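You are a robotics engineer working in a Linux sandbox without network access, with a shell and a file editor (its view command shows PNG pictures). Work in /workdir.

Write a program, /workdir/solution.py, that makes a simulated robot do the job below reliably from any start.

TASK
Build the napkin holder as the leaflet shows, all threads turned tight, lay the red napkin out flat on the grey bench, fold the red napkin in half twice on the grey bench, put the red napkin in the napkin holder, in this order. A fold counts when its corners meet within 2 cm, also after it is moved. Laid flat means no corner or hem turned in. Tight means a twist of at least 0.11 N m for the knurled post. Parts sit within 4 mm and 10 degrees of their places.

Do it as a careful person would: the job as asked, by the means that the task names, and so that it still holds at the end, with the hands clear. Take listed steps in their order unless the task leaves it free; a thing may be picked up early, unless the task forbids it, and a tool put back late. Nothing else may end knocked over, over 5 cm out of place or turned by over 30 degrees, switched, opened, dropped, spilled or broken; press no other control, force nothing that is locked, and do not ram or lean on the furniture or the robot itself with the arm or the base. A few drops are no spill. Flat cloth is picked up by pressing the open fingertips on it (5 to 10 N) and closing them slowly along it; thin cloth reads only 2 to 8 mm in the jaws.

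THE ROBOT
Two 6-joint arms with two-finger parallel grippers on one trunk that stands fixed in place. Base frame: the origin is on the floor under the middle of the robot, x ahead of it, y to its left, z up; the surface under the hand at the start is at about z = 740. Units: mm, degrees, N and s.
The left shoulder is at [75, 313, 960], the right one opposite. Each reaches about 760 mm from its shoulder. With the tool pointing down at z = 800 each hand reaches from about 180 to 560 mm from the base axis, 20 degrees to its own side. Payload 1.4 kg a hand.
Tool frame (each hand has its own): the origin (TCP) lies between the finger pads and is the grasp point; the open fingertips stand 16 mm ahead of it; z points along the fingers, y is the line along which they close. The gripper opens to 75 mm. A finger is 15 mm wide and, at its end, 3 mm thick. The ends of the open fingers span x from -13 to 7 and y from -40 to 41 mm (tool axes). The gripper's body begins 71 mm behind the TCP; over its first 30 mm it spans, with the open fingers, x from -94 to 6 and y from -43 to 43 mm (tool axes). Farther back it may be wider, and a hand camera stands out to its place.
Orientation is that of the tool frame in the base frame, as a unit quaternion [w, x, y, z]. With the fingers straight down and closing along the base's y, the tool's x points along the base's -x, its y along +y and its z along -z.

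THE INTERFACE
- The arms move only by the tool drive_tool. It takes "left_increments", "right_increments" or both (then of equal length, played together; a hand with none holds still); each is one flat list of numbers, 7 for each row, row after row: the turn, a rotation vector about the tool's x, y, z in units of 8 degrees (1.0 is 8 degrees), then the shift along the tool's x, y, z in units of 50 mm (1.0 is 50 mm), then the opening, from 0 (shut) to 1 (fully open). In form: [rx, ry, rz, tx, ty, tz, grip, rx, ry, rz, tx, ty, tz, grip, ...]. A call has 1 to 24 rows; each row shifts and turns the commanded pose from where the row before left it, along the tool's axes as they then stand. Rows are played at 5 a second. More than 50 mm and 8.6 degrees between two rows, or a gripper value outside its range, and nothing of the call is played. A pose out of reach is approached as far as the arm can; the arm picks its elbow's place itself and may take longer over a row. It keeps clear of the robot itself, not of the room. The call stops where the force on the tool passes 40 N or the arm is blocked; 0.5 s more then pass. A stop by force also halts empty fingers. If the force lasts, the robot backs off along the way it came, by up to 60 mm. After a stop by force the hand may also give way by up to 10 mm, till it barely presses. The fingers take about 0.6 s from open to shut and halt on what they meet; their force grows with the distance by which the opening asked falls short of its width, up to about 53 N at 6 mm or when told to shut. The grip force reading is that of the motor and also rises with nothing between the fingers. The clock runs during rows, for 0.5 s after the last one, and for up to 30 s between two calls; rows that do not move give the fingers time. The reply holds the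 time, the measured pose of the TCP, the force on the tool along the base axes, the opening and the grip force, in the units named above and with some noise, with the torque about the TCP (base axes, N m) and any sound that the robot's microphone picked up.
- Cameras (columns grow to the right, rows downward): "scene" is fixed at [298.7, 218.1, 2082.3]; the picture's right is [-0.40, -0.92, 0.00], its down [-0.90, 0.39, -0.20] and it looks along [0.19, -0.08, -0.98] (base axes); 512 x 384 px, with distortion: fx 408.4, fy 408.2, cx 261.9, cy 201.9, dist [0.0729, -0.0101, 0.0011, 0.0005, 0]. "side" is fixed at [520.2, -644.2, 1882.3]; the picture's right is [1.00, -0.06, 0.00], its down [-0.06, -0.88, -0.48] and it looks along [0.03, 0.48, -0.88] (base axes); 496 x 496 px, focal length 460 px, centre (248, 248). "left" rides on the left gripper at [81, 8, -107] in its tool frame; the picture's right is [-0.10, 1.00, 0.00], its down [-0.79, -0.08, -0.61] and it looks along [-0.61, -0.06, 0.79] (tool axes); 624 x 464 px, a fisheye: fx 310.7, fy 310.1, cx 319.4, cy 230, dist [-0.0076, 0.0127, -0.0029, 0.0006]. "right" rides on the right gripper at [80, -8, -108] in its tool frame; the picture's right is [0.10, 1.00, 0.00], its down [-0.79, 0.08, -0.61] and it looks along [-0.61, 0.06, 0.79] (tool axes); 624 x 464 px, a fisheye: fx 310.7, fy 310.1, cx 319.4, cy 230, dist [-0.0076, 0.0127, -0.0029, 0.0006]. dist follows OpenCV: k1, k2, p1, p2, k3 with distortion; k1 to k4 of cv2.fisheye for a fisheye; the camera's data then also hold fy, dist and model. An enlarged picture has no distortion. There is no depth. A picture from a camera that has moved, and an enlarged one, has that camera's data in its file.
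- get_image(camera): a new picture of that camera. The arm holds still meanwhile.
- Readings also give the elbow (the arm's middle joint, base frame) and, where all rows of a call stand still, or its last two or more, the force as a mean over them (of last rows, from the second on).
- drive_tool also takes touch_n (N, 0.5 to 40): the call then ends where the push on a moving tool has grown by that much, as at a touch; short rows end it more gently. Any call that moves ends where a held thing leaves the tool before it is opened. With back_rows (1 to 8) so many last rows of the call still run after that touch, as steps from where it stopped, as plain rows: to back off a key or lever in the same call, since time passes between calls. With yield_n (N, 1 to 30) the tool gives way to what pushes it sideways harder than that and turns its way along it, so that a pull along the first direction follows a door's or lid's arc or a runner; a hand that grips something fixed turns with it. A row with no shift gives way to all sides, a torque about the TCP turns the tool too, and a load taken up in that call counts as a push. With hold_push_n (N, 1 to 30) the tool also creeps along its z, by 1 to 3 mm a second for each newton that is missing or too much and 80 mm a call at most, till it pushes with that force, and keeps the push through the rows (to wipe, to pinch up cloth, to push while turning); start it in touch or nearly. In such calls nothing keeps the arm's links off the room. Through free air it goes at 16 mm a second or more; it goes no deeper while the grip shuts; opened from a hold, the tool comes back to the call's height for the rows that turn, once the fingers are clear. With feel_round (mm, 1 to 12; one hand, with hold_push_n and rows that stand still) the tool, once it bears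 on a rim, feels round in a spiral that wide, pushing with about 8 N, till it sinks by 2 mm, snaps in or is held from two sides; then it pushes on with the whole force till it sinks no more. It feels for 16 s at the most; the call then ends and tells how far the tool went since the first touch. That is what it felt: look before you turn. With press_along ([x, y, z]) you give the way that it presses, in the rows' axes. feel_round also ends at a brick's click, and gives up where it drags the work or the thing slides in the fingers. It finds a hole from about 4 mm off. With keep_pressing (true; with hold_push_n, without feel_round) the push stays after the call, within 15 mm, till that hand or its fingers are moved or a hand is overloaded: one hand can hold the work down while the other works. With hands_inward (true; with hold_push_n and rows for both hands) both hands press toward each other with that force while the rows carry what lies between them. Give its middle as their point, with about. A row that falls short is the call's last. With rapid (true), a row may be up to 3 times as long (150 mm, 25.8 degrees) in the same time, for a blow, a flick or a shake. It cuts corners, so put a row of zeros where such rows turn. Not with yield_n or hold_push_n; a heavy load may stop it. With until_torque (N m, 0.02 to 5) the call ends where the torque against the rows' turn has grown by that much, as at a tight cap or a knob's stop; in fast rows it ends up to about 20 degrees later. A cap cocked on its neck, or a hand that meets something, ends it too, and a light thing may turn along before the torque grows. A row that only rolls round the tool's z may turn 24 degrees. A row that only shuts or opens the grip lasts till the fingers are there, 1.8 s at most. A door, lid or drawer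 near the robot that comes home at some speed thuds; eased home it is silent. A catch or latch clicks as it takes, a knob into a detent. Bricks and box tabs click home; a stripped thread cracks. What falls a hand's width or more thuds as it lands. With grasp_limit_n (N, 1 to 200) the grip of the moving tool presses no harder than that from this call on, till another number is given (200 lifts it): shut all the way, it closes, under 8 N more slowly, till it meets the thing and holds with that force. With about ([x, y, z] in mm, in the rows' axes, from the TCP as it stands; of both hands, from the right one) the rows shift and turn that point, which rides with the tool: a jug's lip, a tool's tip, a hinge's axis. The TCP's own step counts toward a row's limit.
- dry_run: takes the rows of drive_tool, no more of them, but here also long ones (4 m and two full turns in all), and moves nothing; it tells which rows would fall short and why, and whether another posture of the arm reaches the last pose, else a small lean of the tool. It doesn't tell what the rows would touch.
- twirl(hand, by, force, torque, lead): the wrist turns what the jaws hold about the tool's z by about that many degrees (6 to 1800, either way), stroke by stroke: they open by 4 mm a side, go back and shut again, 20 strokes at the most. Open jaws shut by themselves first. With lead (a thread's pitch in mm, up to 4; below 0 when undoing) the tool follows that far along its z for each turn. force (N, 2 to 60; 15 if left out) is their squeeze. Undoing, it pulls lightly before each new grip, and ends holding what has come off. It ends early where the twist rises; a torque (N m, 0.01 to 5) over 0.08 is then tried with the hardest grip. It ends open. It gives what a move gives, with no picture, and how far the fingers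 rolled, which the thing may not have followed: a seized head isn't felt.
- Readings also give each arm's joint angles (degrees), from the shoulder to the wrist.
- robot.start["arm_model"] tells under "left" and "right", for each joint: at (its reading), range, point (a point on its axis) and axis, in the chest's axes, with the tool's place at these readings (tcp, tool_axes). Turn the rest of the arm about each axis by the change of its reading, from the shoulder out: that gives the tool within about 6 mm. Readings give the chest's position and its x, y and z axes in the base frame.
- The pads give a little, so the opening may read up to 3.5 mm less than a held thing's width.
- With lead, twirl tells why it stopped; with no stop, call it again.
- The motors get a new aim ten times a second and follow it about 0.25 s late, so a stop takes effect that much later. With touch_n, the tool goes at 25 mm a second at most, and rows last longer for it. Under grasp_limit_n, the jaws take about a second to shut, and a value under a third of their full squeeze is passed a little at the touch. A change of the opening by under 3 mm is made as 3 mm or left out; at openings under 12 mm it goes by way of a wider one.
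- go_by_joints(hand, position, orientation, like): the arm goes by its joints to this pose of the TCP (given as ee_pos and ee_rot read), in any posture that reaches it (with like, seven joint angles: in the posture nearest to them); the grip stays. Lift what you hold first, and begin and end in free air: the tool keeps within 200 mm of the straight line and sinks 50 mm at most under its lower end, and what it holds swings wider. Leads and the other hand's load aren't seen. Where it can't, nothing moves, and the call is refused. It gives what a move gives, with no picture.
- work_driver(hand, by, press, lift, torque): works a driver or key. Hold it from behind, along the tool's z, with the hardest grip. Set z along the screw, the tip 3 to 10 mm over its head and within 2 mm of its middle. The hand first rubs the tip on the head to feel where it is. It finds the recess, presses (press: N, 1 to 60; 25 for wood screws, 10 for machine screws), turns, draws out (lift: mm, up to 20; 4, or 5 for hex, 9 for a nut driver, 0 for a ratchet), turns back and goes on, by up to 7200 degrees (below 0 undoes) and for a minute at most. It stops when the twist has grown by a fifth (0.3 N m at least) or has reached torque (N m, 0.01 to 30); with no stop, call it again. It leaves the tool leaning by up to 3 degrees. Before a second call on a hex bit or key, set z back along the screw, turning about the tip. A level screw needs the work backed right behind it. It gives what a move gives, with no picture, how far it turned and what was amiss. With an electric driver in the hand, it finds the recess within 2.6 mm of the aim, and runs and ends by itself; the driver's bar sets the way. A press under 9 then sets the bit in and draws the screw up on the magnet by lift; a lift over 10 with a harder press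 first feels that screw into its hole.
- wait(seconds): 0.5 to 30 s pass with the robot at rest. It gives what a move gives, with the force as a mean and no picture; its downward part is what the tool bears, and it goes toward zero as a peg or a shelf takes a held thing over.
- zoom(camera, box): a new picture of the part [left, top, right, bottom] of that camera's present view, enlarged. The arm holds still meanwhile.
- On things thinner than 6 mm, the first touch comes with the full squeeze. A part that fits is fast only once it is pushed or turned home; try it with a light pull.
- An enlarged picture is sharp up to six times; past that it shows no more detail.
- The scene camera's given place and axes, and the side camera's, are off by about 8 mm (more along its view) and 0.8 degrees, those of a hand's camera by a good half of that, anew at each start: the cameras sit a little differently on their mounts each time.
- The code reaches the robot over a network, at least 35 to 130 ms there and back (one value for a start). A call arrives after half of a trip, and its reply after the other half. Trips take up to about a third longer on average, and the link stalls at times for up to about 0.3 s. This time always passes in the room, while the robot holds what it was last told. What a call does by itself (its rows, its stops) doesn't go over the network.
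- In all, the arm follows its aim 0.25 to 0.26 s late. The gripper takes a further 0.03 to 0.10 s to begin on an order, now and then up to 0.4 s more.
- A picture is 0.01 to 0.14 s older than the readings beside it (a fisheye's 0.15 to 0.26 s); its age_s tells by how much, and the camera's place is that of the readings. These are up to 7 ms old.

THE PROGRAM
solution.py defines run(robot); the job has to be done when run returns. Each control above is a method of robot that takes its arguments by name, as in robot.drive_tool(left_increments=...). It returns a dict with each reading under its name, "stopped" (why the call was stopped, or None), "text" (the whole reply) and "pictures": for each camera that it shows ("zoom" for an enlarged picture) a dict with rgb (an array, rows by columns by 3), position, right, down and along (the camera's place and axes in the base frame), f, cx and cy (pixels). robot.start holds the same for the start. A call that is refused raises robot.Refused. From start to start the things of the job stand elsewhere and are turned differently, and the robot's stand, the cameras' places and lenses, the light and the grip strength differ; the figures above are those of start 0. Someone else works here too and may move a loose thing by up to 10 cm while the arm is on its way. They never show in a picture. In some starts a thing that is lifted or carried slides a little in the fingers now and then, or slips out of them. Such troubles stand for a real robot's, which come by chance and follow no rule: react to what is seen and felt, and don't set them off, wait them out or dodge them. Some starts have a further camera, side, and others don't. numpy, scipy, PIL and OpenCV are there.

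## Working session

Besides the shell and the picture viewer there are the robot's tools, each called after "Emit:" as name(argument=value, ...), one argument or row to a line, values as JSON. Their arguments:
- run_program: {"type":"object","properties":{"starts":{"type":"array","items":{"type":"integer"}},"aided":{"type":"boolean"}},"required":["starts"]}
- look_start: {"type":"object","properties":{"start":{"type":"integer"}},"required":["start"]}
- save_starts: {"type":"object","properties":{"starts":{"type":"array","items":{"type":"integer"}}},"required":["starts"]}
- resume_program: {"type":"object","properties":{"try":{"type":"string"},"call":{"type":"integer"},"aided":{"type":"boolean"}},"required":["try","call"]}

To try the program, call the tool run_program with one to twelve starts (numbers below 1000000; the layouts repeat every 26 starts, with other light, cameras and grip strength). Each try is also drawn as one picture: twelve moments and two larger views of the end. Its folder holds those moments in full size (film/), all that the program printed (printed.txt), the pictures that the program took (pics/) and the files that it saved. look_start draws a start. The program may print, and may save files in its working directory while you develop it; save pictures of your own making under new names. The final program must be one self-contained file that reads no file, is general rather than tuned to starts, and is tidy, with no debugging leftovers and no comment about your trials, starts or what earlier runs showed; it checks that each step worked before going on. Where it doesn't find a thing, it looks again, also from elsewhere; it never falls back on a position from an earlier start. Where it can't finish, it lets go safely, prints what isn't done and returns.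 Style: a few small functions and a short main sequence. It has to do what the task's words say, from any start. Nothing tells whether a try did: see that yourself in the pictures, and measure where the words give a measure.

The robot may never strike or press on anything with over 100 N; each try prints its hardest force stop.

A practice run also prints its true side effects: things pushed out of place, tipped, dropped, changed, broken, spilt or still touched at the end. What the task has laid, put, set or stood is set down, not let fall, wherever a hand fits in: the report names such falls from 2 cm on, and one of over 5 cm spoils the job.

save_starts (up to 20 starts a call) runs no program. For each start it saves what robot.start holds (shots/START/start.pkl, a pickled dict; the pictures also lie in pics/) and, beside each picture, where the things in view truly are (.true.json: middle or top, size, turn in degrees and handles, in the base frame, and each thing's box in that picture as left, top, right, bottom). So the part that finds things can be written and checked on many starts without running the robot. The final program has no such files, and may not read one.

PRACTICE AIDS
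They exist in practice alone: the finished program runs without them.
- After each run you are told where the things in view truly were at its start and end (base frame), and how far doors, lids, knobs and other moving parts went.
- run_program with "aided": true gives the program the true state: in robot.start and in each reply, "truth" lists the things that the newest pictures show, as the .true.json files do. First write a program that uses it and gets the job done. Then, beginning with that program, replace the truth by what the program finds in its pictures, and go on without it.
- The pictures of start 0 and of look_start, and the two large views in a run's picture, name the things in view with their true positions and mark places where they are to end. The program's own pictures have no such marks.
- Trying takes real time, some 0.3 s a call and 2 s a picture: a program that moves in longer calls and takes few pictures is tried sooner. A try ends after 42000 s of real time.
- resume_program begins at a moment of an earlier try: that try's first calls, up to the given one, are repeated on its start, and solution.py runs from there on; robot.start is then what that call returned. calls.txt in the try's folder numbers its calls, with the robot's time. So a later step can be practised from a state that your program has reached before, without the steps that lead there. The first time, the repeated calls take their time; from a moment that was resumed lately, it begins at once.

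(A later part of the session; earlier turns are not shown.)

```bash
cd /workdir/dev; cat > roughs.py <<'E'
import re,glob,sys,numpy as np
R=[]
for f in sorted(glob.glob(f'/workdir/runs/{sys.argv[1]}_start*/log.txt')):
    s=f.split('start')[1].split('/')[0]; T=open(f).read(); parts=re.split(r'\n(?=n\d+ open)',T)[1:]
    for a,b in zip(parts,parts[1:]):
        if not re.search(r'STORY r\*?\n',a): continue
        o0,o1=(float(re.match(r'n\d+ open \S+ share (\S+)',x)[1]) for x in (a,b)); name=a[:3]
        d=re.search(r'down \[(.*)\]',a); w=[float(x) for x in d[1].split(',')] if d else []
        p=re.findall(r"\('(\w+)', ([\d.]+)\)",a); pw=dict(p)
        hs=[h for h in re.findall(r'hold \[(.*?)\] \[(.*?)\] (\S+) (\S+) (\S+) (\S+) (\w+) (\S+)',a) if h[6]=='False' and h[7]!='inf']
        h=max(hs,key=lambda h:float(h[4])-float(h[7])) if hs else None
        span=np.linalg.norm(np.array(h[0].split(),float)-np.array(h[1].split(),float)) if h else 0
        R.append((s,name,o0,o1,w,list(map(float,pw.values())),round(span),h and (float(h[2]),float(h[3])),h and int(h[5]),h and round(float(h[7]))))
if __name__=='__main__':
    lo,hi=float(sys.argv[2]),float(sys.argv[3])
    for r in R:
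        if lo<=r[2]<hi: print(*r)
E
../py roughs.py 141 0 0.42 | tr -d ',' | awk '{printf "%s | ", $0; if (NR%2==0) print ""}'
```

```text
26 n01 0.22 0.36 [1.8 3.6] [1.8 4.0] 267 (0.0 0.19) -132 59 | 26 n02 0.36 0.39 [2.5 1.8] [2.5 1.8] 397 (0.0 0.0) -168 36 | 
26 n03 0.39 0.46 [2.2 2.5] [2.2 2.5] 275 (0.95 0.41) 31 24 | 26 n18 0.29 0.32 [2.2 2.2] [2.2 2.2] 175 (0.53 0.41) 0 20 | 
26 n19 0.32 0.33 [3.2 2.2] [3.2 2.2] 307 (0.0 0.0) -34 40 | 26 n20 0.33 0.3 [2.2 1.8] [2.2 1.8] 200 (0.72 0.41) -53 31 | 
26 n21 0.3 0.29 [1.8 1.8] [1.8 2.5] 341 (0.72 0.0) 15 29 | 26 n22 0.29 0.56 [2.2 2.9] [2.2 2.9] 253 (0.0 0.21) 25 38 | 
28 n01 0.26 0.75 [2.2 1.8] [2.2 1.8] 250 (0.0 0.91) 48 37 | 28 n08 0.28 0.22 [3.2 1.8] [3.2 2.8] 188 (0.0 0.41) -1 27 | 
28 n09 0.22 0.36 [1.8 2.2] [1.8 2.2] 228 (0.0 0.21) 176 36 | 28 n14 0.28 0.28 [1.8 1.8] [2.0 1.8] 298 (0.0 0.0) 102 62 | 
28 n15 0.28 0.27 [2.2 1.8] [2.2 1.8] 246 (0.0 0.61) 23 26 | 28 n16 0.27 0.23 [2.5 2.5] [2.5 2.5] 343 (0.0 0.0) 24 32 | 
28 n17 0.23 0.33 [1.2 2.0] [1.2 2.0] 316 (0.0 0.02) 158 40 | 28 n18 0.33 0.31 [2.2 2.2] [2.2 2.2] 255 (0.08 0.68) 36 25 | 
28 n19 0.31 0.56 [2.0 2.2] [2.0 2.2] 251 (0.64 0.0) -32 28 | 28 n21 0.31 0.31 [3.5 2.5] [3.5 3.5] 304 (0.0 0.0) 114 46 | 
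28 n22 0.31 0.36 [1.8 2.5] [1.8 2.5] 286 (0.0 0.88) 28 23 | 28 n23 0.36 0.28 [1.8 2.0] [1.8 2.0] 199 (0.92 0.41) 46 32 | 
28 n24 0.28 0.42 [3.5 1.8] [4.0 1.8] 220 (0.04 0.0) -41 40 | 29 n01 0.24 0.71 [2.1 2.3] [2.1 2.3] 233 (0.0 0.0) 31 38 | 
29 n16 0.24 0.2 [2.5 2.5] [2.9 2.7] 146 (0.37 0.02) 1 41 | 29 n17 0.2 0.19 [1.7 2.9] [1.7 3.1] 139 (0.6 0.0) 17 33 | 
29 n18 0.19 0.32 [2.3 3.1] [2.3 3.4] 151 (0.43 0.41) 175 40 | 29 n20 0.37 0.69 [1.7 2.1] [1.7 2.1] 249 (0.85 0.41) 123 40 | 
30 n01 0.27 0.49 [1.5 2.7] [2.7 3.0] 208 (0.0 0.0) 37 39 | 30 n28 0.23 0.15 [3.4 1.5] [3.8 1.5] 154 (0.0 0.0) 3 36 | 
30 n29 0.15 0.22 [0.0 2.7] [13.7 2.7] 150 (0.55 0.41) 179 38 | 30 n30 0.22 0.2 [3.0 1.5] [3.4 1.5] 259 (0.0 0.0) 99 62 | 
30 n31 0.2 0.25 [2.7 6.8] [6.1 6.8] 334 (0.0 0.0) 5 29 | 30 n32 0.25 0.32 [1.9 1.9] [1.9 1.9] 374 (0.0 0.0) 4 30 | 
30 n33 0.32 0.19 [1.5 1.9] [1.5 1.9] 307 (0.0 0.89) 17 21 | 30 n34 0.19 0.31 [1.9 2.3] [1.9 2.3] 308 (0.06 0.0) -7 37 | 
30 n35 0.31 0.38 [3.4 1.5] [3.4 1.5] 175 (0.9 0.41) -40 24 | 30 n36 0.38 0.59 [1.9 1.5] [1.9 1.5] 199 (0.94 0.41) 76 45 | 
30 n38 0.4 0.5 [1.9 2.3] [1.9 2.3] 243 (0.0 0.0) -4 32 | 31 n01 0.26 0.83 [2.3 1.8] [2.3 1.8] 249 (0.0 0.91) 31 40 | 
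32 n01 0.26 0.72 [2.3 1.9] [2.3 2.5] 264 (0.0 0.47) 36 35 | 32 n19 0.36 0.75 [1.8 2.3] [1.8 2.3] 356 (0.56 0.0) 46 21 | 
33 n01 0.25 0.63 [2.1 2.6] [2.1 2.6] 222 (0.0 0.74) 20 41 | 33 n26 0.28 0.24 [2.1 2.0] [2.1 2.5] 175 (0.68 0.41) -2 31 | 
33 n27 0.24 0.21 [0.8 2.5] [1.2 2.9] 175 (0.47 0.41) -1 31 | 33 n28 0.21 0.33 [3.6 2.2] [3.8 2.2] 274 (0.0 0.0) -17 40 | 
33 n29 0.33 0.26 [3.2 2.2] [3.4 2.2] 200 (0.87 0.41) -39 32 | 33 n30 0.26 0.3 [2.3 2.0] [2.3 2.0] 223 (0.0 0.0) -32 44 | 
33 n31 0.3 0.52 [2.7 1.0] [2.9 1.2] 373 (0.0 0.0) 12 32 | 35 n01 0.3 0.24 [3.1 0.8] [3.1 1.3] 252 (0.0 0.0) 124 44 | 
35 n02 0.24 0.23 [3.1 2.1] [3.1 7.8] 244 (0.0 0.0) 97 59 | 35 n03 0.23 0.26 [3.1 2.6] [3.1 2.6] 329 (0.0 0.0) 164 32 | 
35 n04 0.26 0.53 [1.6 1.8] [1.6 1.8] 259 (0.14 0.0) -16 39 | 35 n26 0.3 0.34 [1.8 1.8] [1.8 2.6] 175 (0.92 0.41) -2 26 | 
35 n42 0.26 0.2 [3.1 2.6] [3.1 2.6] 158 (0.0 0.0) 2 41 | 35 n43 0.2 0.25 [1.8 2.3] [1.8 2.6] 226 (0.0 0.0) 50 54 | 
35 n44 0.25 0.23 [2.6 3.1] [2.6 3.1] 271 (0.0 0.0) 11 40 | 37 n01 0.27 0.61 [1.9 2.0] [1.9 2.0] 256 (0.0 0.7) -106 43 | 
37 n15 0.41 0.38 [1.9 1.9] [1.9 1.9] 200 (0.83 0.41) 39 24 | 37 n16 0.38 0.73 [1.5 1.9] [1.5 1.9] 150 (0.88 0.41) 33 27 | 
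37 n38 0.37 0.33 [1.9 2.4] [1.9 2.2] 317 (0.41 0.85) 12 11 | 37 n39 0.33 0.73 [2.0 2.0] [2.0 2.0] 291 (0.0 0.0) -35 34 | 
39 n01 0.28 0.59 [1.8 2.4] [1.8 2.4] 124 (0.0 0.84) -15 40 | 39 n11 0.29 0.19 [2.1 2.8] [2.1 3.1] 175 (0.61 0.41) 0 19 | 
39 n12 0.19 0.17 [3.8 2.1] [4.2 2.1] 192 (0.0 0.21) 1 35 | 39 n13 0.17 0.36 [2.1 2.1] [2.1 2.1] 130 (0.0 0.63) -165 37 | 
39 n14 0.36 0.52 [2.1 1.8] [2.1 1.8] 200 (0.95 0.41) -84 46 | 39 n30 0.29 0.16 [2.4 3.8] [2.4 3.8] 124 (0.89 0.41) -175 24 | 
39 n31 0.16 0.36 [3.1 2.1] [3.5 2.4] 189 (0.0 0.0) -40 46 | 39 n32 0.36 0.56 [4.5 2.4] [4.5 2.4] 224 (0.47 0.41) 90 58 | 
42 n01 0.33 0.34 [2.2 2.2] [2.2 2.2] 122 (0.9 0.0) -18 33 | 42 n02 0.34 0.36 [3.2 2.2] [3.4 2.8] 249 (0.78 0.41) -90 46 | 
42 n03 0.36 0.21 [3.0 2.9] [3.1 3.1] 307 (0.0 0.0) 53 41 | 42 n04 0.21 0.24 [3.2 4.3] [3.4 4.4] 389 (0.0 0.0) 0 42 | 
42 n05 0.24 0.27 [2.2 3.2] [2.8 3.2] 393 (0.0 0.0) -1 35 | 42 n06 0.27 0.27 [1.9 3.7] [1.9 3.8] 385 (0.03 0.0) 4 33 | 
42 n07 0.27 0.22 [2.8 1.7] [2.8 1.7] 357 (0.0 0.0) 7 35 | 42 n08 0.22 0.24 [1.7 2.8] [1.8 2.9] 391 (0.39 0.0) 7 37 | 
42 n09 0.24 0.63 [1.9 1.8] [1.9 1.8] 383 (0.0 0.0) 9 34 | 42 n17 0.3 0.19 [3.4 3.0] [3.4 3.1] 165 (0.0 0.0) 12 35 | 
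42 n18 0.19 0.22 [2.2 8.3] [2.2 8.6] 182 (0.0 0.0) -2 41 | 42 n19 0.22 0.21 [1.7 0.0] [1.7 1.4] 248 (0.0 0.66) -175 44 | 
42 n20 0.21 0.21 [3.1 1.8] [3.2 1.8] 325 (0.0 0.29) -98 50 | 42 n21 0.21 0.25 [1.7 1.9] [1.7 1.9] 347 (0.0 0.01) -178 35 | 
42 n22 0.25 0.66 [1.6 2.9] [1.7 2.9] 376 (0.0 0.0) 13 37 | 
```

```bash
cd /workdir/dev; ../py - <<'E'
from util import *
for n in ('w','t','f2','s'):
    print(n, kept('152_start3',n).truth)
E
cat ../runs/152_start3/log.txt | cut -c1-170; cat vc.py; rm -f ../a.png; ../py pick.py 152 4 380 3/w@ 3/t@ 3/f2@ 3/s@
```

```text
w [{'name': 'red napkin', 'centre': [390.0, 41.0, 742.0], 'corners': [[482.0, 228.0, 741.0], [294.0, 224.0, 741.0], [288.0, -139.0, 741.0], [477.0, -144.0, 741.0]], 'top_z': 756.0, 'own_corners': [[482.0, 228.0, 741.0], [477.0, -144.0, 741.0], [474.0, -144.0, 746.0], [480.0, 218.0, 742.0]], 'lies_open': 0.5}]
t [{'name': 'red napkin', 'centre': [449.0, 0.0, 742.0], 'corners': [[315.0, 162.0, 741.0], [242.0, -11.0, 741.0], [570.0, -167.0, 741.0], [654.0, 2.0, 741.0]], 'top_z': 757.0, 'own_corners': [[315.0, 162.0, 741.0], [654.0, 2.0, 741.0], [653.0, -1.0, 745.0], [324.0, 156.0, 742.0]], 'lies_open': 0.51}]
f2 [{'name': 'red napkin', 'centre': [416.0, 113.0, 743.0], 'corners': [[502.0, 208.0, 741.0], [318.0, 197.0, 748.0], [326.0, 20.0, 750.0], [510.0, 18.0, 741.0]], 'top_z': 761.0, 'own_corners': [[502.0, 208.0, 741.0], [502.0, 206.0, 743.0], [502.0, 204.0, 749.0], [491.0, 207.0, 741.0]], 'lies_open': 0.26}]
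s [{'name': 'red napkin', 'centre': [426.0, 10.0, 742.0], 'corners': [[518.0, 100.0, 742.0], [331.0, 92.0, 755.0], [335.0, -82.0, 751.0], [518.0, -89.0, 741.0]], 'top_z': 756.0, 'own_corners': [[516.0, 102.0, 741.0], [518.0, 100.0, 742.0], [517.0, 98.0, 748.0], [502.0, 101.0, 741.0]], 'lies_open': 0.26}]
[checkpoint w: call 129]
w open 0.5 share 0.49: sim 197 real 1 call 129
   turn 100 [440.   0. 742.] inf 15.579678118521489
   turn 100 [440.  30. 742.] inf 15.579678118521489
   turn -100 [440.   0. 742.] inf 10.293885601577912
   turn -100 [440.  30. 742.] inf 10.293885601577912
   turn 112 [440.   0. 742.] 27.39909905543689 15.996344785188212
   turn 112 [440.  30. 742.] 26.057063620890062 15.996344785188212
   turn -112 [440.   0. 742.] 24.626043192287216 10.293885601577912
   turn -112 [440.  30. 742.] 25.208802827625725 10.293885601577912
[checkpoint t: call 140]
t open 0.51 share 0.50: sim 247 real 85 call 140
 brims [-1.2, 3.0, 8.9, 10.4, 6.7, 4.0, 1.1]
f2  11 375 x-191  184  184 -180 y  81   89   86   79 z -1  -1   3   0 11
   seen left [-2  1] 0.9922632 0.809814453125
   seen right [2 8] 0.83275545 0.8873291015625
   pinched 1.5 [('left', 2.0), ('right', 1.7)]
   after left -0.1
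   after right 3.8
   down [2.0, 1.7]
[checkpoint f2: call 167]
f2 open 0.26 share 0.25: sim 294 real 275 call 167
 laid   6  14 x 170  170  170  159 y  97   95   93   96 z -1   1   7  -1
s   6  14 x 190  190  190  179 y  86   84   82   86 z -1   1   7  -1 9
   seen left [ 6 -3] 0.9261896 0.89666748046875
   seen right [12 16] 0.9007645 0.8909912109375
   [178 stopped] stopped in row 7 (left hand): the force on the tool passed its limit at 48 N (the readings are from after the stop); the commanded pose is now the mea
   scooped stopped in row 7 (left hand): the force on the tool passed i [1.7, 3.7]
   down [1.7, 3.4]
[checkpoint s: call 200]
s open 0.26 share 0.26: sim 344 real 382 call 200
 laid   6  17 x 184  186  185  170 y  91   89   87   90 z -1   0   6  -1
import os
from util import *
def cl(run,name):
    v=kept(run,name); low,high=v.on_level(box((0,v.size[0]-1),(0,v.size[1]-1),(0,))[:,:2],742).min(0)[:2],v.on_level(box((0,v.size[0]-1),(0,v.size[1]-1),(0,))[:,:2],742).max(0)[:2]
    c=Cloth(Plan(v,742,np.maximum(low,(120,-800)),np.minimum(high,(900,600)),1.0),v.grey); c.tc=(np.array(v.truth[0]['own_corners'])+v.off)[:,:2] if v.truth else []; c.open=v.truth[0]['lies_open'] if v.truth else 0
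    c.marks=getattr(v,'marks',[])
    return c
def drawcloth(c,extra=(),scale=1.0,pad=40):
    im=c.plan.rgb.copy(); P=lambda p: tuple(int(round(v)) for v in c.plan.cells(p)[::-1])
    for p in c.outline[::3]: im[P(p)[::-1]]=(255,255,0)
    for t in c.tips:
        cv2.circle(im,P(t.place),2,(0,0,255),-1)
        if t.true>0.05: cv2.putText(im,'%d'%(t.true*100),P(t.place-14*unit(t.ways.sum(0))+[4,-10]),0,.5,(0,0,160),2)
    for i,p in enumerate(extra): cv2.circle(im,P(p),4,(0,255,0),1); cv2.putText(im,str(i),P(p),0,.5,(0,255,255),1)
    for a,b in getattr(c,'marks',[]): cv2.line(im,P(a),P(b),(255,255,255),2)
    u=c.plan.cells(c.outline); a=np.maximum(u.min(0)-pad,0).astype(int); b=(u.max(0)+pad).astype(int)
    return cv2.resize(im[a[0]:b[0],a[1]:b[1]],None,fx=scale,fy=scale,interpolation=cv2.INTER_CUBIC)
```

View /workdir/a.png

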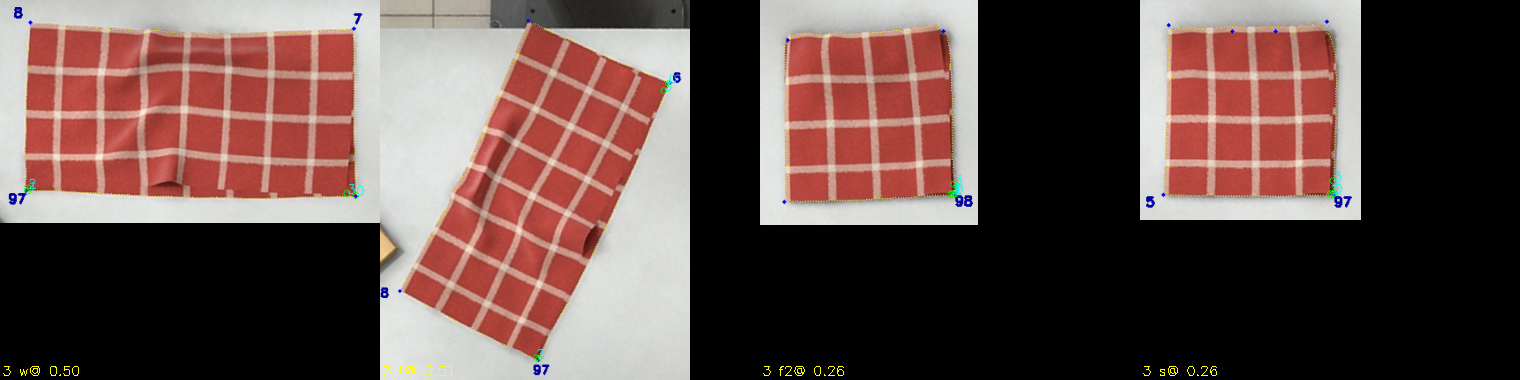

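```bash
cd /workdir/dev; cat > corners.py <<'E'
# corners.py RUN start/name ... -> a.png: 4 enlarged corner crops per state, two states per row
from vc import *
run=sys.argv[1]; rows=[]
for it in sys.argv[2:]:
    s,n=it.split('/'); c=cl(f'{run}_start{s}',n); v=kept(f'{run}_start{s}',n); fr,size=c.rectangle(); tiles=[]
    cs=sorted(carry(fr,box((-size[0]/2,size[0]/2),(-size[1]/2,size[1]/2),(0,)))[:,:2],key=lambda p:(p[0]>c.centre[0],p[1]))
    for p in cs:
        q=p+28*unit(c.centre-p); im=Plan(v,742,q-45,q+45,0.55).rgb[:160,:160].copy()
        t=[t for t in c.tips if norm(t.place-p)<40]; cv2.putText(im,f'{it} %.2f'%c.open if not tiles else '',(2,12),0,.42,(0,0,255),1); cv2.putText(im,'%.2f'%max([x.true for x in t]+[0]),(2,155),0,.45,(255,255,0),1); tiles.append(im)
    rows.append(np.hstack(tiles+[np.zeros((160,10,3),np.uint8)]))
while len(rows)%2: rows.append(0*rows[0])
save('/workdir/a.png',np.vstack([np.hstack(rows[i:i+2]) for i in range(0,len(rows),2)]))
E
rm -f ../a.png; ../py corners.py 141 26/n08 26/n28 26/n30 26/n33 26/n36 39/n20 39/n24 37/n23 37/n43 42/n27 32/n11 33/n19 35/n09 35/n20
```

```text
(no output)
```

View /workdir/a.png

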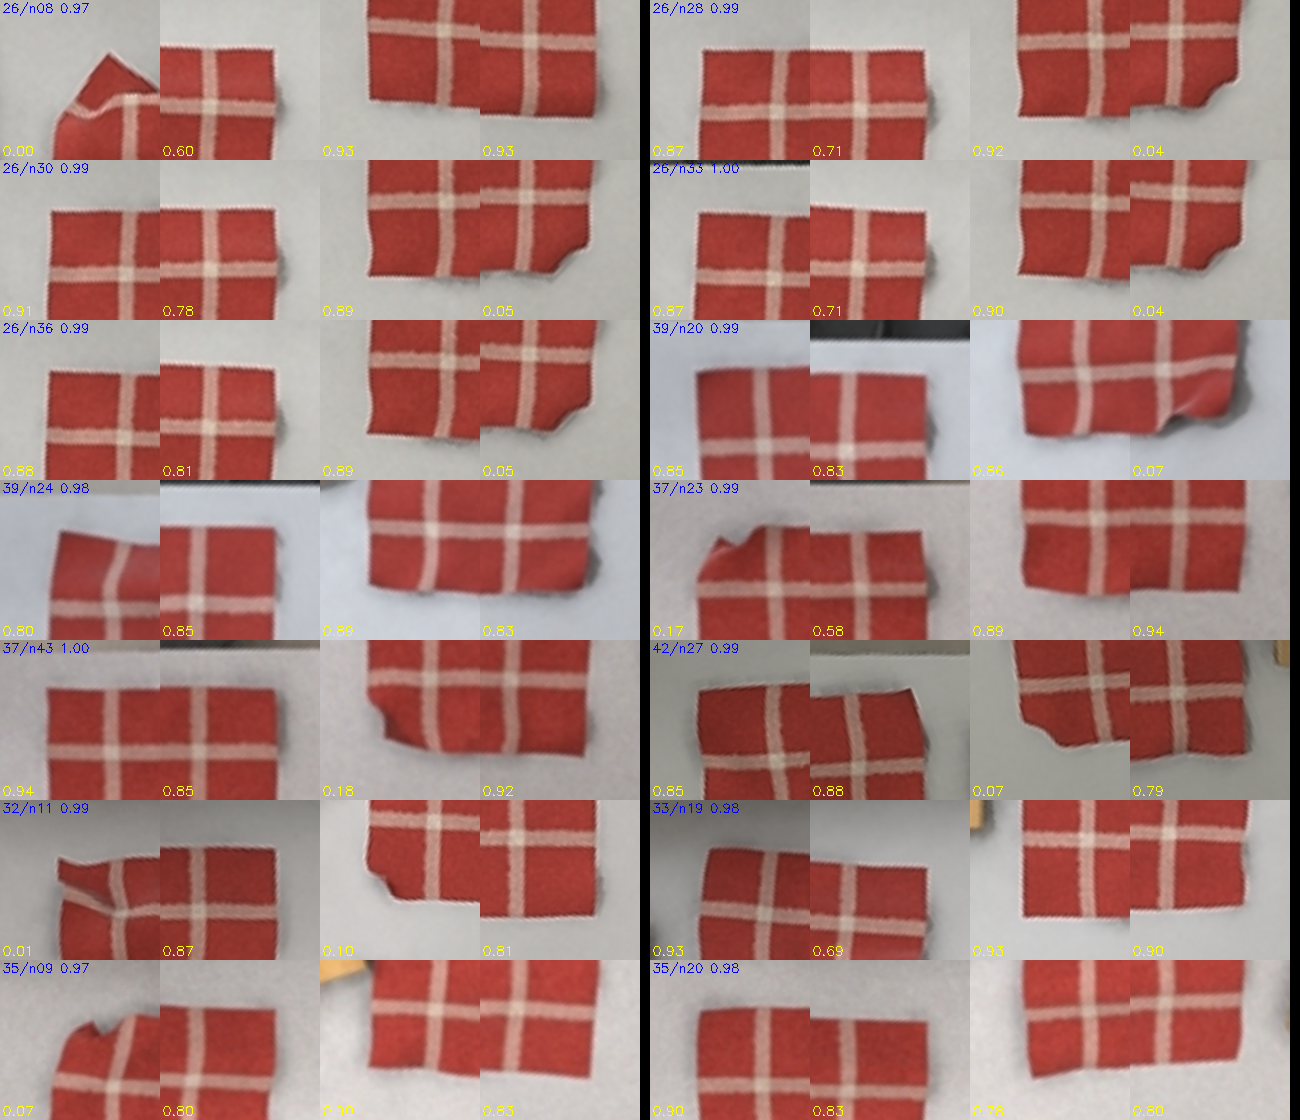

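```bash
cd /workdir/dev; ../py - <<'E'
from vc import *
for it in '26/n28 26/n29 26/n30 26/n31 26/n33 26/n36 37/n41 37/n42 37/n43 42/n25 42/n27 32/n11'.split():
    s,n=it.split('/'); c=cl(f'141_start{s}',n); v=kept(f'141_start{s}',n); tc=np.array(v.truth[0]['own_corners'])+v.off
    fr,size=c.rectangle(); R=carry(fr,box((-size[0]/2,size[0]/2),(-size[1]/2,size[1]/2),(0,)))[:,:2]
    print(it,[(i,(t[:2]>c.centre).astype(int).tolist(),round(norm(R-t[:2]).min()),round(t[2]-741)) for i,t in enumerate(tc)],[round(norm(tc[i]-tc[i-1])) for i in range(4)])
E
cat flatcheck.py
```

```text
26/n28 [(0, [1, 0], 4, 0), (1, [1, 1], 30, 0), (2, [0, 1], 3, 0), (3, [0, 0], 6, 0)] [373, 358, 352, 374]
26/n29 [(0, [1, 0], 3, 0), (1, [1, 1], 29, 0), (2, [0, 1], 4, 0), (3, [0, 0], 6, 0)] [373, 358, 356, 374]
26/n30 [(0, [1, 0], 3, 0), (1, [1, 1], 29, 0), (2, [0, 1], 3, 0), (3, [0, 0], 5, 0)] [374, 356, 358, 374]
26/n31 [(0, [1, 0], 5, 0), (1, [1, 1], 34, 0), (2, [0, 1], 3, 0), (3, [0, 0], 16, 0)] [361, 354, 351, 376]
26/n33 [(0, [1, 0], 4, 0), (1, [1, 1], 28, 0), (2, [0, 1], 3, 0), (3, [0, 0], 6, 0)] [373, 358, 357, 376]
26/n36 [(0, [1, 0], 3, 0), (1, [1, 1], 28, 0), (2, [0, 1], 3, 0), (3, [0, 0], 5, 0)] [372, 358, 358, 375]
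37/n41 [(0, [1, 1], 7, 0), (1, [1, 0], 29, 9), (2, [0, 0], 6, 2), (3, [0, 1], 9, 0)] [359, 356, 336, 373]
37/n42 [(0, [1, 1], 6, 0), (1, [1, 0], 22, 14), (2, [0, 0], 4, 2), (3, [0, 1], 6, 5)] [373, 358, 363, 374]
37/n43 [(0, [1, 1], 8, 0), (1, [1, 0], 19, 14), (2, [0, 0], 3, 2), (3, [0, 1], 5, 5)] [374, 360, 364, 375]
42/n25 [(0, [0, 0], 5, 1), (1, [1, 0], 38, 0), (2, [1, 1], 7, 7), (3, [0, 1], 15, 0)] [367, 342, 353, 360]
42/n27 [(0, [0, 0], 5, 2), (1, [1, 0], 32, 0), (2, [1, 1], 7, 6), (3, [0, 1], 10, 0)] [370, 352, 357, 370]
32/n11 [(0, [1, 1], 2, 0), (1, [0, 1], 4, 0), (2, [0, 0], 11, 0), (3, [1, 0], 26, 11)] [367, 376, 372, 353]
from vc import *
import glob,re,sys
rows=[]
for f in sorted(glob.glob(f'/workdir/runs/{sys.argv[1]}_start*/n*.pk')):
    r,n=f.split('/')[-2],f.split('/')[-1][:-3]
    if not re.fullmatch(r'n\d+',n): continue
    v=kept(r,n)
    if not v.truth or v.truth[0]['lies_open']<0.955: continue
    c=cl(r,n); tips=sorted(c.tips,key=lambda t:-t.true)[:4]
    corners=np.array([t.place for t in c.tips if any(t is u for u in tips)])
    hems=np.linspace(corners,np.roll(corners,1,0),24)
    rows.append((c.open,f'{r[9:]}/{n} {c.open:.2f} sh {c.share:.2f} {int(is_flat(c))} t {tips[-1].true:.2f} hem {norm(hems[-1]-hems[0]).min():.0f} bow {norm(hems[...,None,:]-c.outline).min(-1).max():.0f}'))
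rows=[r[1] for r in sorted(rows)]
for i in range(0,len(rows),3): print(' | '.join(rows[i:i+3]))
```

```bash
cd /workdir; cp -r src src_bak_1130; head -30 src/a_geometry.py; ./py - <<'E'
from sub import sub
sub('b_robot.py','''            rows = {hand.name + "_increments": hand.rows(path[first:first + 24]) for hand, path in paths.items()}
            reply = self.update(self.robot.drive_tool(**rows, **options))
            if reply["stopped"] or "hand out of reach" in reply["text"]:
                for hand in paths:
                    hand.command = hand.read.copy()
                return reply["stopped"] or "out of reach"
        return None
''','''            commands = {hand: hand.commands([tool for tool, _ in path[first:first + 24]]) for hand, path in paths.items()}
            openings = {hand: [opening for _, opening in path[first:first + 24]] for hand, path in paths.items()}
            reply = self.update(self.robot.drive_tool(**{hand.name + "_increments": rows(commands[hand], openings[hand]) for hand in paths}, **options))
            for hand in paths:
                hand.command, hand.opening = hand.left_command(commands[hand], reply), openings[hand][-1]
            if reply["stopped"] or "hand out of reach" in reply["text"]:
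                return reply["stopped"] or "out of reach"
        return None
''')
sub('b_robot.py','''    def rows(self, path):
        """Turn (pose, opening) pairs into increments, and advance the commanded pose."""
        out = []
        for goal, opening in path:
            if self.slack(goal) < -8:
                raise Mishap(f"the {self.name} hand cannot reach {at(goal).round()}")
            command = self.motors(goal)
            step = untwist(inv(self.command) @ command)
            out += [*(step[3:] / 8), *(step[:3] / 50), np.clip(opening / JAW_SPAN, 0, 1)]
            self.command, self.opening = command, opening
        return [float(v) for v in out]
''','''    def commands(self, tools):
        """The commanded pose as it stands, and as it has to be for each of some true poses."""
        require(self.slack(tools).min() > -8, f"the {self.name} hand cannot reach {at(tools[-1]).round()}")
        return [self.command, *self.motors(np.array(tools))]

    def left_command(self, commands, reply):
        """Where a call leaves the commanded pose: after a stop, at the measured one; after a row that fell short, as far on as the rows got."""
        short = re.search(r"(\\w+) hand out of reach.*?\\(row (\\d+):.*?short by ([\\d.]+) mm and ([\\d.]+) deg", reply["text"])
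        if reply["stopped"] or not short and "hand out of reach" in reply["text"]:
            return self.read.copy()
        if not short:
            return commands[-1]
        before, goal = commands[int(short[2]) - 1:][:2]
        lack, step = np.array([(float(short[3]), float(short[4])), apart(before, goal)]) * (1, 3)
        return blend(goal, before, min(1.0, lack @ step / (step @ step + 1e-6)) * (short[1] == self.name))
''')
sub('b_robot.py','''class Hand:
    """One arm.''','''def rows(commands, openings):
    """The increments that lead from each commanded pose to the next."""
    steps = [untwist(inv(a) @ b) for a, b in zip(commands, commands[1:])]
    return [float(v) for step, opening in zip(steps, openings) for v in (*step[3:] / 8, *step[:3] / 50, np.clip(opening / JAW_SPAN, 0, 1))]


class Hand:
    """One arm.''')
E
grep -n "\brows\b" src/*.py | grep -v '"""\|#' | cut -c1-150; grep -n "def blend" -A8 src/a_geometry.py; grep -n "def apart" -A5 src/a_geometry.py;  grep -n "def moved" -A6 src/a_geometry.py
```

```text
"""Build the napkin holder, spread the red napkin, fold it twice and lay it in the holder."""
import collections
import contextlib
import functools
import itertools

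import cv2
import numpy as np
from scipy import ndimage
from scipy.optimize import least_squares
from scipy.spatial.transform import Rotation

# ---------------------------------------------------------------- geometry
# Poses are 4 x 4 matrices in the base frame; lengths are in mm, angles in degrees.

BENCH_Z = 740.0
X, Y, Z = np.eye(3)
DOWN = np.diag([-1.0, 1.0, -1.0, 1.0])


class Failed(Exception):
    """A step did not work."""


class Mishap(Failed):
    """A step went amiss, and may be tried again."""


def require(good, otherwise):
    if not good:
src/b_robot.py:10:def rows(commands, openings):
src/b_robot.py:168:            reply = self.update(self.robot.drive_tool(**{hand.name + "_increments": rows(commands[hand], openings[hand]) for hand i
src/h_handling.py:259:        rows = {hand: [(hand.pushing(moved(tool(hand, ahead, opening, rise), lags[hand]), -force * Z, FINGERTIPS), opening) for 
src/h_handling.py:260:        stop = rig.drive(rows)
src/h_handling.py:262:            rig.drive({hand: rows[hand][-4:] for hand in paths})
97:def blend(a, b, share):
98-    step = untwist(inv(a) @ b)
99-    return a @ twist(step * share)
100-
101-
102-def apart(a, b):
103-    """Distance and angle between two poses."""
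104-    step = untwist(inv(a) @ b)
105-    return norm(step[:3]), norm(step[3:])
102:def apart(a, b):
103-    """Distance and angle between two poses."""
104-    step = untwist(inv(a) @ b)
105-    return norm(step[:3]), norm(step[3:])
106-
107-
93:def moved(t, by):
94-    return pose(by + np.zeros(3)) @ t
95-
96-
97-def blend(a, b, share):
98-    step = untwist(inv(a) @ b)
99-    return a @ twist(step * share)
```

```bash
cd /workdir; ./py - <<'E'
from sub import sub
sub('a_geometry.py','import itertools\n','import itertools\nimport re\n')
sub('b_robot.py','def rows(commands, openings):','def increments(commands, openings):')
sub('b_robot.py','''    """The increments that lead from each commanded pose to the next."""''','''    """The rows that lead from each commanded pose to the next."""''')
sub('b_robot.py',''': rows(commands[hand], openings[hand])''',''': increments(commands[hand], openings[hand])''')
sub('b_robot.py','hand.left_command(','hand.command_after(')
sub('b_robot.py','def left_command(','def command_after(')
E
python3 build.py; cd dev; ../py - <<'E'
from sync import *
out=[];st=[]
for d in sorted(glob.glob('/workdir/runs/141_start*')):
    run=d.split('/')[-1]; C=light(run); H={}
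    for h in('left','right'):
        H[h]=x=object.__new__(Hand); x.name=h; x.command=readpose(C[0][2],h)
    since=99
    for i,(n,a,r) in enumerate(C):
        if n!='drive_tool': continue
        hs=[h for h in H if h+'_increments' in a]
        if a.get('rapid') and len(hs)==2: out+=[(*apart(H[h].command,H[h].read),run[9:],i) for h in hs]
        for h in hs:
            x=H[h]; x.read=readpose(r,h); cs=[x.command]
            for row in np.reshape(a[h+'_increments'],(-1,7)): cs.append(step(cs[-1],row))
            x.command=x.command_after(cs,r)
        since+=1
        if since==1 and len(hs)==2: st.append([round(apart(H[h].command,H[h].read)[0]) for h in hs])
        if 'left the tool' in (r['stopped'] or ''): since=0
out.sort(reverse=True); print([(round(a),round(b,1),c,d) for a,b,c,d in out[:16]], np.percentile([o[0] for o in out],[50,90,99]),np.percentile([o[1] for o in out],[50,90,99,100])); print(st)
E
```

```text
[(23, np.float64(2.5), '28', 1654), (21, np.float64(2.0), '28', 1549), (20, np.float64(2.2), '28', 1618), (20, np.float64(1.7), '39', 1710), (20, np.float64(2.4), '28', 1508), (19, np.float64(1.8), '28', 1746), (19, np.float64(1.5), '39', 1476), (19, np.float64(2.4), '39', 1674), (18, np.float64(1.7), '28', 1389), (18, np.float64(2.1), '28', 1589), (18, np.float64(2.1), '28', 1479), (18, np.float64(1.9), '28', 1238), (18, np.float64(2.1), '39', 1640), (18, np.float64(1.6), '37', 1167), (18, np.float64(2.3), '28', 1710), (18, np.float64(2.3), '37', 749)] [ 5.66 11.77 18.93] [1.3  2.18 3.21 4.74]
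[[53, 86], [4, 1], [59, 95], [60, 44], [25, 33], [2, 2], [115, 54], [51, 65], [37, 91], [56, 56], [76, 78], [37, 42], [120, 33], [38, 38], [21, 23], [2, 2], [25, 23], [35, 23], [25, 42], [26, 23], [74, 64], [37, 23], [18, 23], [52, 77], [25, 24], [115, 46], [72, 77], [36, 29], [47, 68], [76, 90], [2, 3], [16, 117], [69, 75]]
```

```bash
cd /workdir; ./py - <<'E'
from sub import sub
sub('b_robot.py','''    def follow(self, poses, opening=None, **options):''','''    def catch_up(self, leeway=(28, 6)):
        """In free air, take the measured pose for the commanded one, if they are farther apart than soft joints explain."""
        if np.any(np.array(apart(self.command, self.read)) > leeway):
            self.command = self.read.copy()

    def follow(self, poses, opening=None, **options):''')
sub('c_plan.py','''    """Move a hand through the air; where it is held up, it tries a wider way."""
    if np.any(np.array(apart(hand.aim, hand.pose)) > (30, 10)):
        hand.command = hand.read.copy()
    for margin in (12, 30, 50):
        path = route(room, hand, goal, margin)
        hand.follow(path + path[-1:], opening)
        if np.all(np.array(apart(hand.pose, goal)) < np.array((9, 2.2)) * (1 if margin == 12 else 1.6)):
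            return
        hand.command = hand.read.copy()
    raise Mishap(f"the {hand.name} hand is blocked")
''','''    """Move a hand through the air; where it is held up, it gives way and tries a wider one."""
    hand.catch_up()
    for margin in (12, 30, 50):
        path = route(room, hand, goal, margin)
        halted = hand.follow(path + path[-1:], opening)
        if np.all(np.array(apart(hand.pose, goal)) < np.array((9, 2.2)) * (1 if margin == 12 else 1.6)):
            return
        hand.catch_up(0)
        if halted:
            give_way(room, hand)
    raise Mishap(f"the {hand.name} hand is blocked")


def give_way(room, hand):
    """Shift a hand a little, to where it has more room."""
    def merit(tools):
        return np.minimum(room.clearance(hand, tools), 10 * hand.slack(tools)).sum() + min(gap_to_partner(hand, tools[-1]), 80)

    ways = unit(room.chance.normal(size=(40, 3)))
    hand.follow(list(max(([moved(hand.aim, far * way) for far in (15, 30, 45)] for way in ways), key=merit)))
''')
sub('h_handling.py','''# Balls on the forearm, the wrist and the tool, which the robot keeps from those of its other arm.
GUARDS = [np.array([(215, 0, 45, 45)]), np.array([(72, 0, -82, 33), (70, 0, -52, 31), (4, 0, -10, 48)]),
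          np.array([(-92, -33, -74, 12), (-92, 0, -74, 12), (-92, 33, -74, 12), (-2, 0, -15, 33), (-44, 0, -153, 33), (92, 0, -121, 10)])]
''','')
sub('h_handling.py','''def hands_apart(rig, lefts, rights):
    """The least gap between the two arms, over pairs of tool poses: in truth, and as the robot reckons it from its motors."""
    gaps = []
    for tools in zip(lefts, rights):
        a, b = (arm_balls(hand, tool, PINCH_OPENING) for hand, tool in zip(rig.hands, tools))
        guards = [np.concatenate([*map(place_balls, arm_frames(hand.side, hand.joints(tool))[1:], GUARDS)]) for hand, tool in zip(rig.hands, tools)]
        gaps += [ball_gap(a[a[:, 3] > 7], b[b[:, 3] > 7]), ball_gap(*guards)]
    return min(gaps)


''','')
sub('h_handling.py','''                gap = hands_apart(self.room.rig, ways[0][1], ways[1][1])''','''                gap = min(arms_apart(dict(zip(hands, tools))) for tools in zip(ways[0][1], ways[1][1]))''')
sub('c_plan.py','''TRUNK += [Block(shift(60, y, 900), (0, 0, 80), 68) for y in (-300, 300)]
''','''TRUNK += [Block(shift(60, y, 900), (0, 0, 80), 68) for y in (-300, 300)]
# Balls on the forearm, the wrist and the tool, which the robot keeps from those of its other arm.
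GUARDS = [np.array([(215, 0, 45, 45)]), np.array([(72, 0, -82, 33), (70, 0, -52, 31), (4, 0, -10, 48)]),
          np.array([(-92, -33, -74, 12), (-92, 0, -74, 12), (-92, 33, -74, 12), (-2, 0, -15, 33), (-44, 0, -153, 33), (92, 0, -121, 10)])]
''')
sub('c_plan.py','''def route(room, hand, goal, margin):''','''def arms_apart(tools):
    """The least gap between the two arms at a pose for each: in truth, and as the robot reckons it from its motors."""
    a, b = (arm_balls(hand, tool, 42.0) for hand, tool in tools.items())
    guards = [np.concatenate([*map(place_balls, arm_frames(hand.side, hand.joints(tool))[1:], GUARDS)]) for hand, tool in tools.items()]
    return min(ball_gap(a[a[:, 3] > 7], b[b[:, 3] > 7]), ball_gap(*guards))


def gap_to_partner(hand, tool):
    partner = hand.rig.other(hand)
    return arms_apart({hand: tool, partner: partner.aim})


def route(room, hand, goal, margin):''')
sub('f_assemble.py','''    for tool in tools[np.argsort(-merits)[:60:15]]:
        with contextlib.suppress(Mishap):''','''    best, seated = tools[np.argsort(-merits)[:180:15]], seat @ inv(right.grasp)
    gaps = [min(gap_to_partner(left, tool), arms_apart({left: tool, right: seated}), 40) for tool in best]
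    for tool in best[np.argsort(np.negative(gaps), kind="stable")[:4]]:
        with contextlib.suppress(Mishap):''')
E
grep -n "hands_apart" src/*.py tests/hooks.py; cat src/d_survey.py | sed -n 120,206p
```

```text
    """Joint offsets of both arms, the scene camera's pose and the boards' places, from sightings of the boards."""

    def __init__(self, room):
        self.room, self.sightings = room, []
        self.guesses = (room.holder, room.board, room.rig.scene_pose)
        self.x = np.zeros(30)
        self.spread = np.r_[[0.7, 0.9, 0.9, 4, 3, 3, 18, 14, 8] * 2, [25, 25, 3] * 2, [6, 6, 9, 0.6, 0.6, 0.6]]

    def add(self, view, name, reaches=WIDE_SEARCH):
        hand, shape = view.hand, {"holder": HOLDER, "board": BOARD}[name]
        camera = Unknown(view.tool if hand else view.pose, 15 if hand else 25, 4 if hand else 1.5)
        chain = [camera, hand.mount] if hand else [camera]
        sight = Sight(view, chain, [getattr(self.room, name)], shape, own_hand(view, chain))
        share = fit([sight], [camera], reaches)
        trace(sight, f"{name} {share:.2f}")
        if share < (0.8 if hand else 0.6):
            return False
        slop = np.diag(np.square([0.8] * 3 + [0.15] * 3 if hand else [0.3] * 3 + [0.02] * 3))
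        self.sightings.append((hand, hand and inverse(hand.side, hand.read), name, inv(getattr(self.room, name)) @ camera.value,
                               np.linalg.inv(np.linalg.cholesky(camera.covariance + slop))))
        self.solve()
        return True

    def add_scene(self):
        rig = self.room.rig
        for name in ("holder", "board"):
            self.add(rig.zoom(rig.overview(), carry(getattr(self.room, name), box((-170, 170), (-170, 170), (0,)))), name, WIDE_SEARCH[2:])

    def unpack(self, x):
        x = x * self.spread
        arms = {hand: (x[9 * i:9 * i + 6], x[9 * i + 6:9 * i + 9]) for i, hand in enumerate(self.room.rig.hands)}
        boards = {name: self.guesses[i] @ flat_pose(*x[18 + 3 * i:21 + 3 * i], z=0) for i, name in enumerate(("holder", "board"))}
        return arms, boards, self.guesses[2] @ twist(x[24:])

    def errors(self, x):
        arms, boards, scene = self.unpack(x)
        out = [x]
        for hand, joints, name, seen, weight in self.sightings:
            camera = moved(forward(hand.side, joints + arms[hand][0]), arms[hand][1]) if hand else scene
            error = weight @ untwist(inv(boards[name] @ seen) @ camera)
            out.append(error / (1 + error @ error / 25) ** 0.25)
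        return np.concatenate(out)

    def solve(self):
        self.x = least_squares(self.errors, self.x, method="lm", xtol=1e-3, ftol=1e-3).x
        arms, boards, self.room.rig.scene_pose = self.unpack(self.x)
        self.room.holder, self.room.board = boards["holder"], boards["board"]
        for hand, (offsets, base) in arms.items():
            hand.offsets, hand.base = offsets, base


def varied_lookouts(room, hand, point, distances, count):
    """Poses that see the point from above, with joint angles as unlike each other as can be."""
    tools = lookouts(room, hand, point, distances, 880)
    steep = -gaze_of(hand, tools, point)[:, 2] if len(tools) else np.zeros(0)
    tools = tools[steep > min(0.75, steep.max(initial=0) - 0.1)]
    joints, chosen = hand.joints(tools) * [2, 1, 1, 1, 1, 0.5], []
    gaps = np.full(len(tools), np.inf)
    while len(chosen) < min(count, len(tools)):
        chosen.append(int(gaps.argmax()) if chosen else int(norm(joints - joints.mean(0)).argmin()))
        gaps = np.minimum(gaps, norm(joints - joints[chosen[-1]]))
    return tools[sorted(chosen, key=lambda i: joints[i, 5])]


def survey(room):
    """Find the bench, the holder and the parts board, and calibrate arms and cameras on them."""
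    rig = room.rig
    room.bench = find_bench(View(rig.robot.start["pictures"]["scene"]))
    room.holder, room.board = find_boards(room)
    calibration = Calibration(room)
    for hand, own, far in ((rig.right, "holder", "board"), (rig.left, "board", "holder")):
        views = [look_at(room, hand, at(getattr(room, own)), 380, lowest=900)]
        for opening in (40, JAW_SPAN):
            hand.jaws(opening)
            views.append(hand.picture())
        calibrate_mount(hand, views)
        good = 0
        for name, distances, count in ((own, (300, 400), 6), (far, (450, 560), 2)):
            for tool in varied_lookouts(room, hand, at(getattr(room, name)), distances, count):
                with contextlib.suppress(Failed):
                    travel(room, hand, tool)
                good += calibration.add(hand.picture(), name, WIDE_SEARCH if good < 3 else NEAR_SEARCH)
        if good < 3:
            raise Failed(f"the {hand.name} camera does not show the boards")
        park(room, hand)
    calibration.add_scene()
    find_clutter(room)
```

```bash
cd /workdir; ./py - <<'E'
from sub import sub
sub('c_plan.py','''        hand.catch_up(0)
        if halted:
            give_way(room, hand)
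''','''        if halted:
            give_way(room, hand)
        else:
            hand.catch_up(0)
''')
E
python3 build.py; cd dev; rm -f ../a.png; ../py pick.py 141 6 260 30/n03@ 30/n04@ 30/n06@ 30/n07@ 30/n14@ 30/n16@ 29/n03@ 29/n06@ 29/n08@ 29/n22@ 29/n24@ 29/n26@ 33/n09@ 33/n11@ 33/n13@ 33/n33@ 42/n28@ 42/n33@ 28/n27@ 35/n28@ 35/n36@ 31/n06@ 32/n03@ 32/n09@
```

```text
(no output)
```

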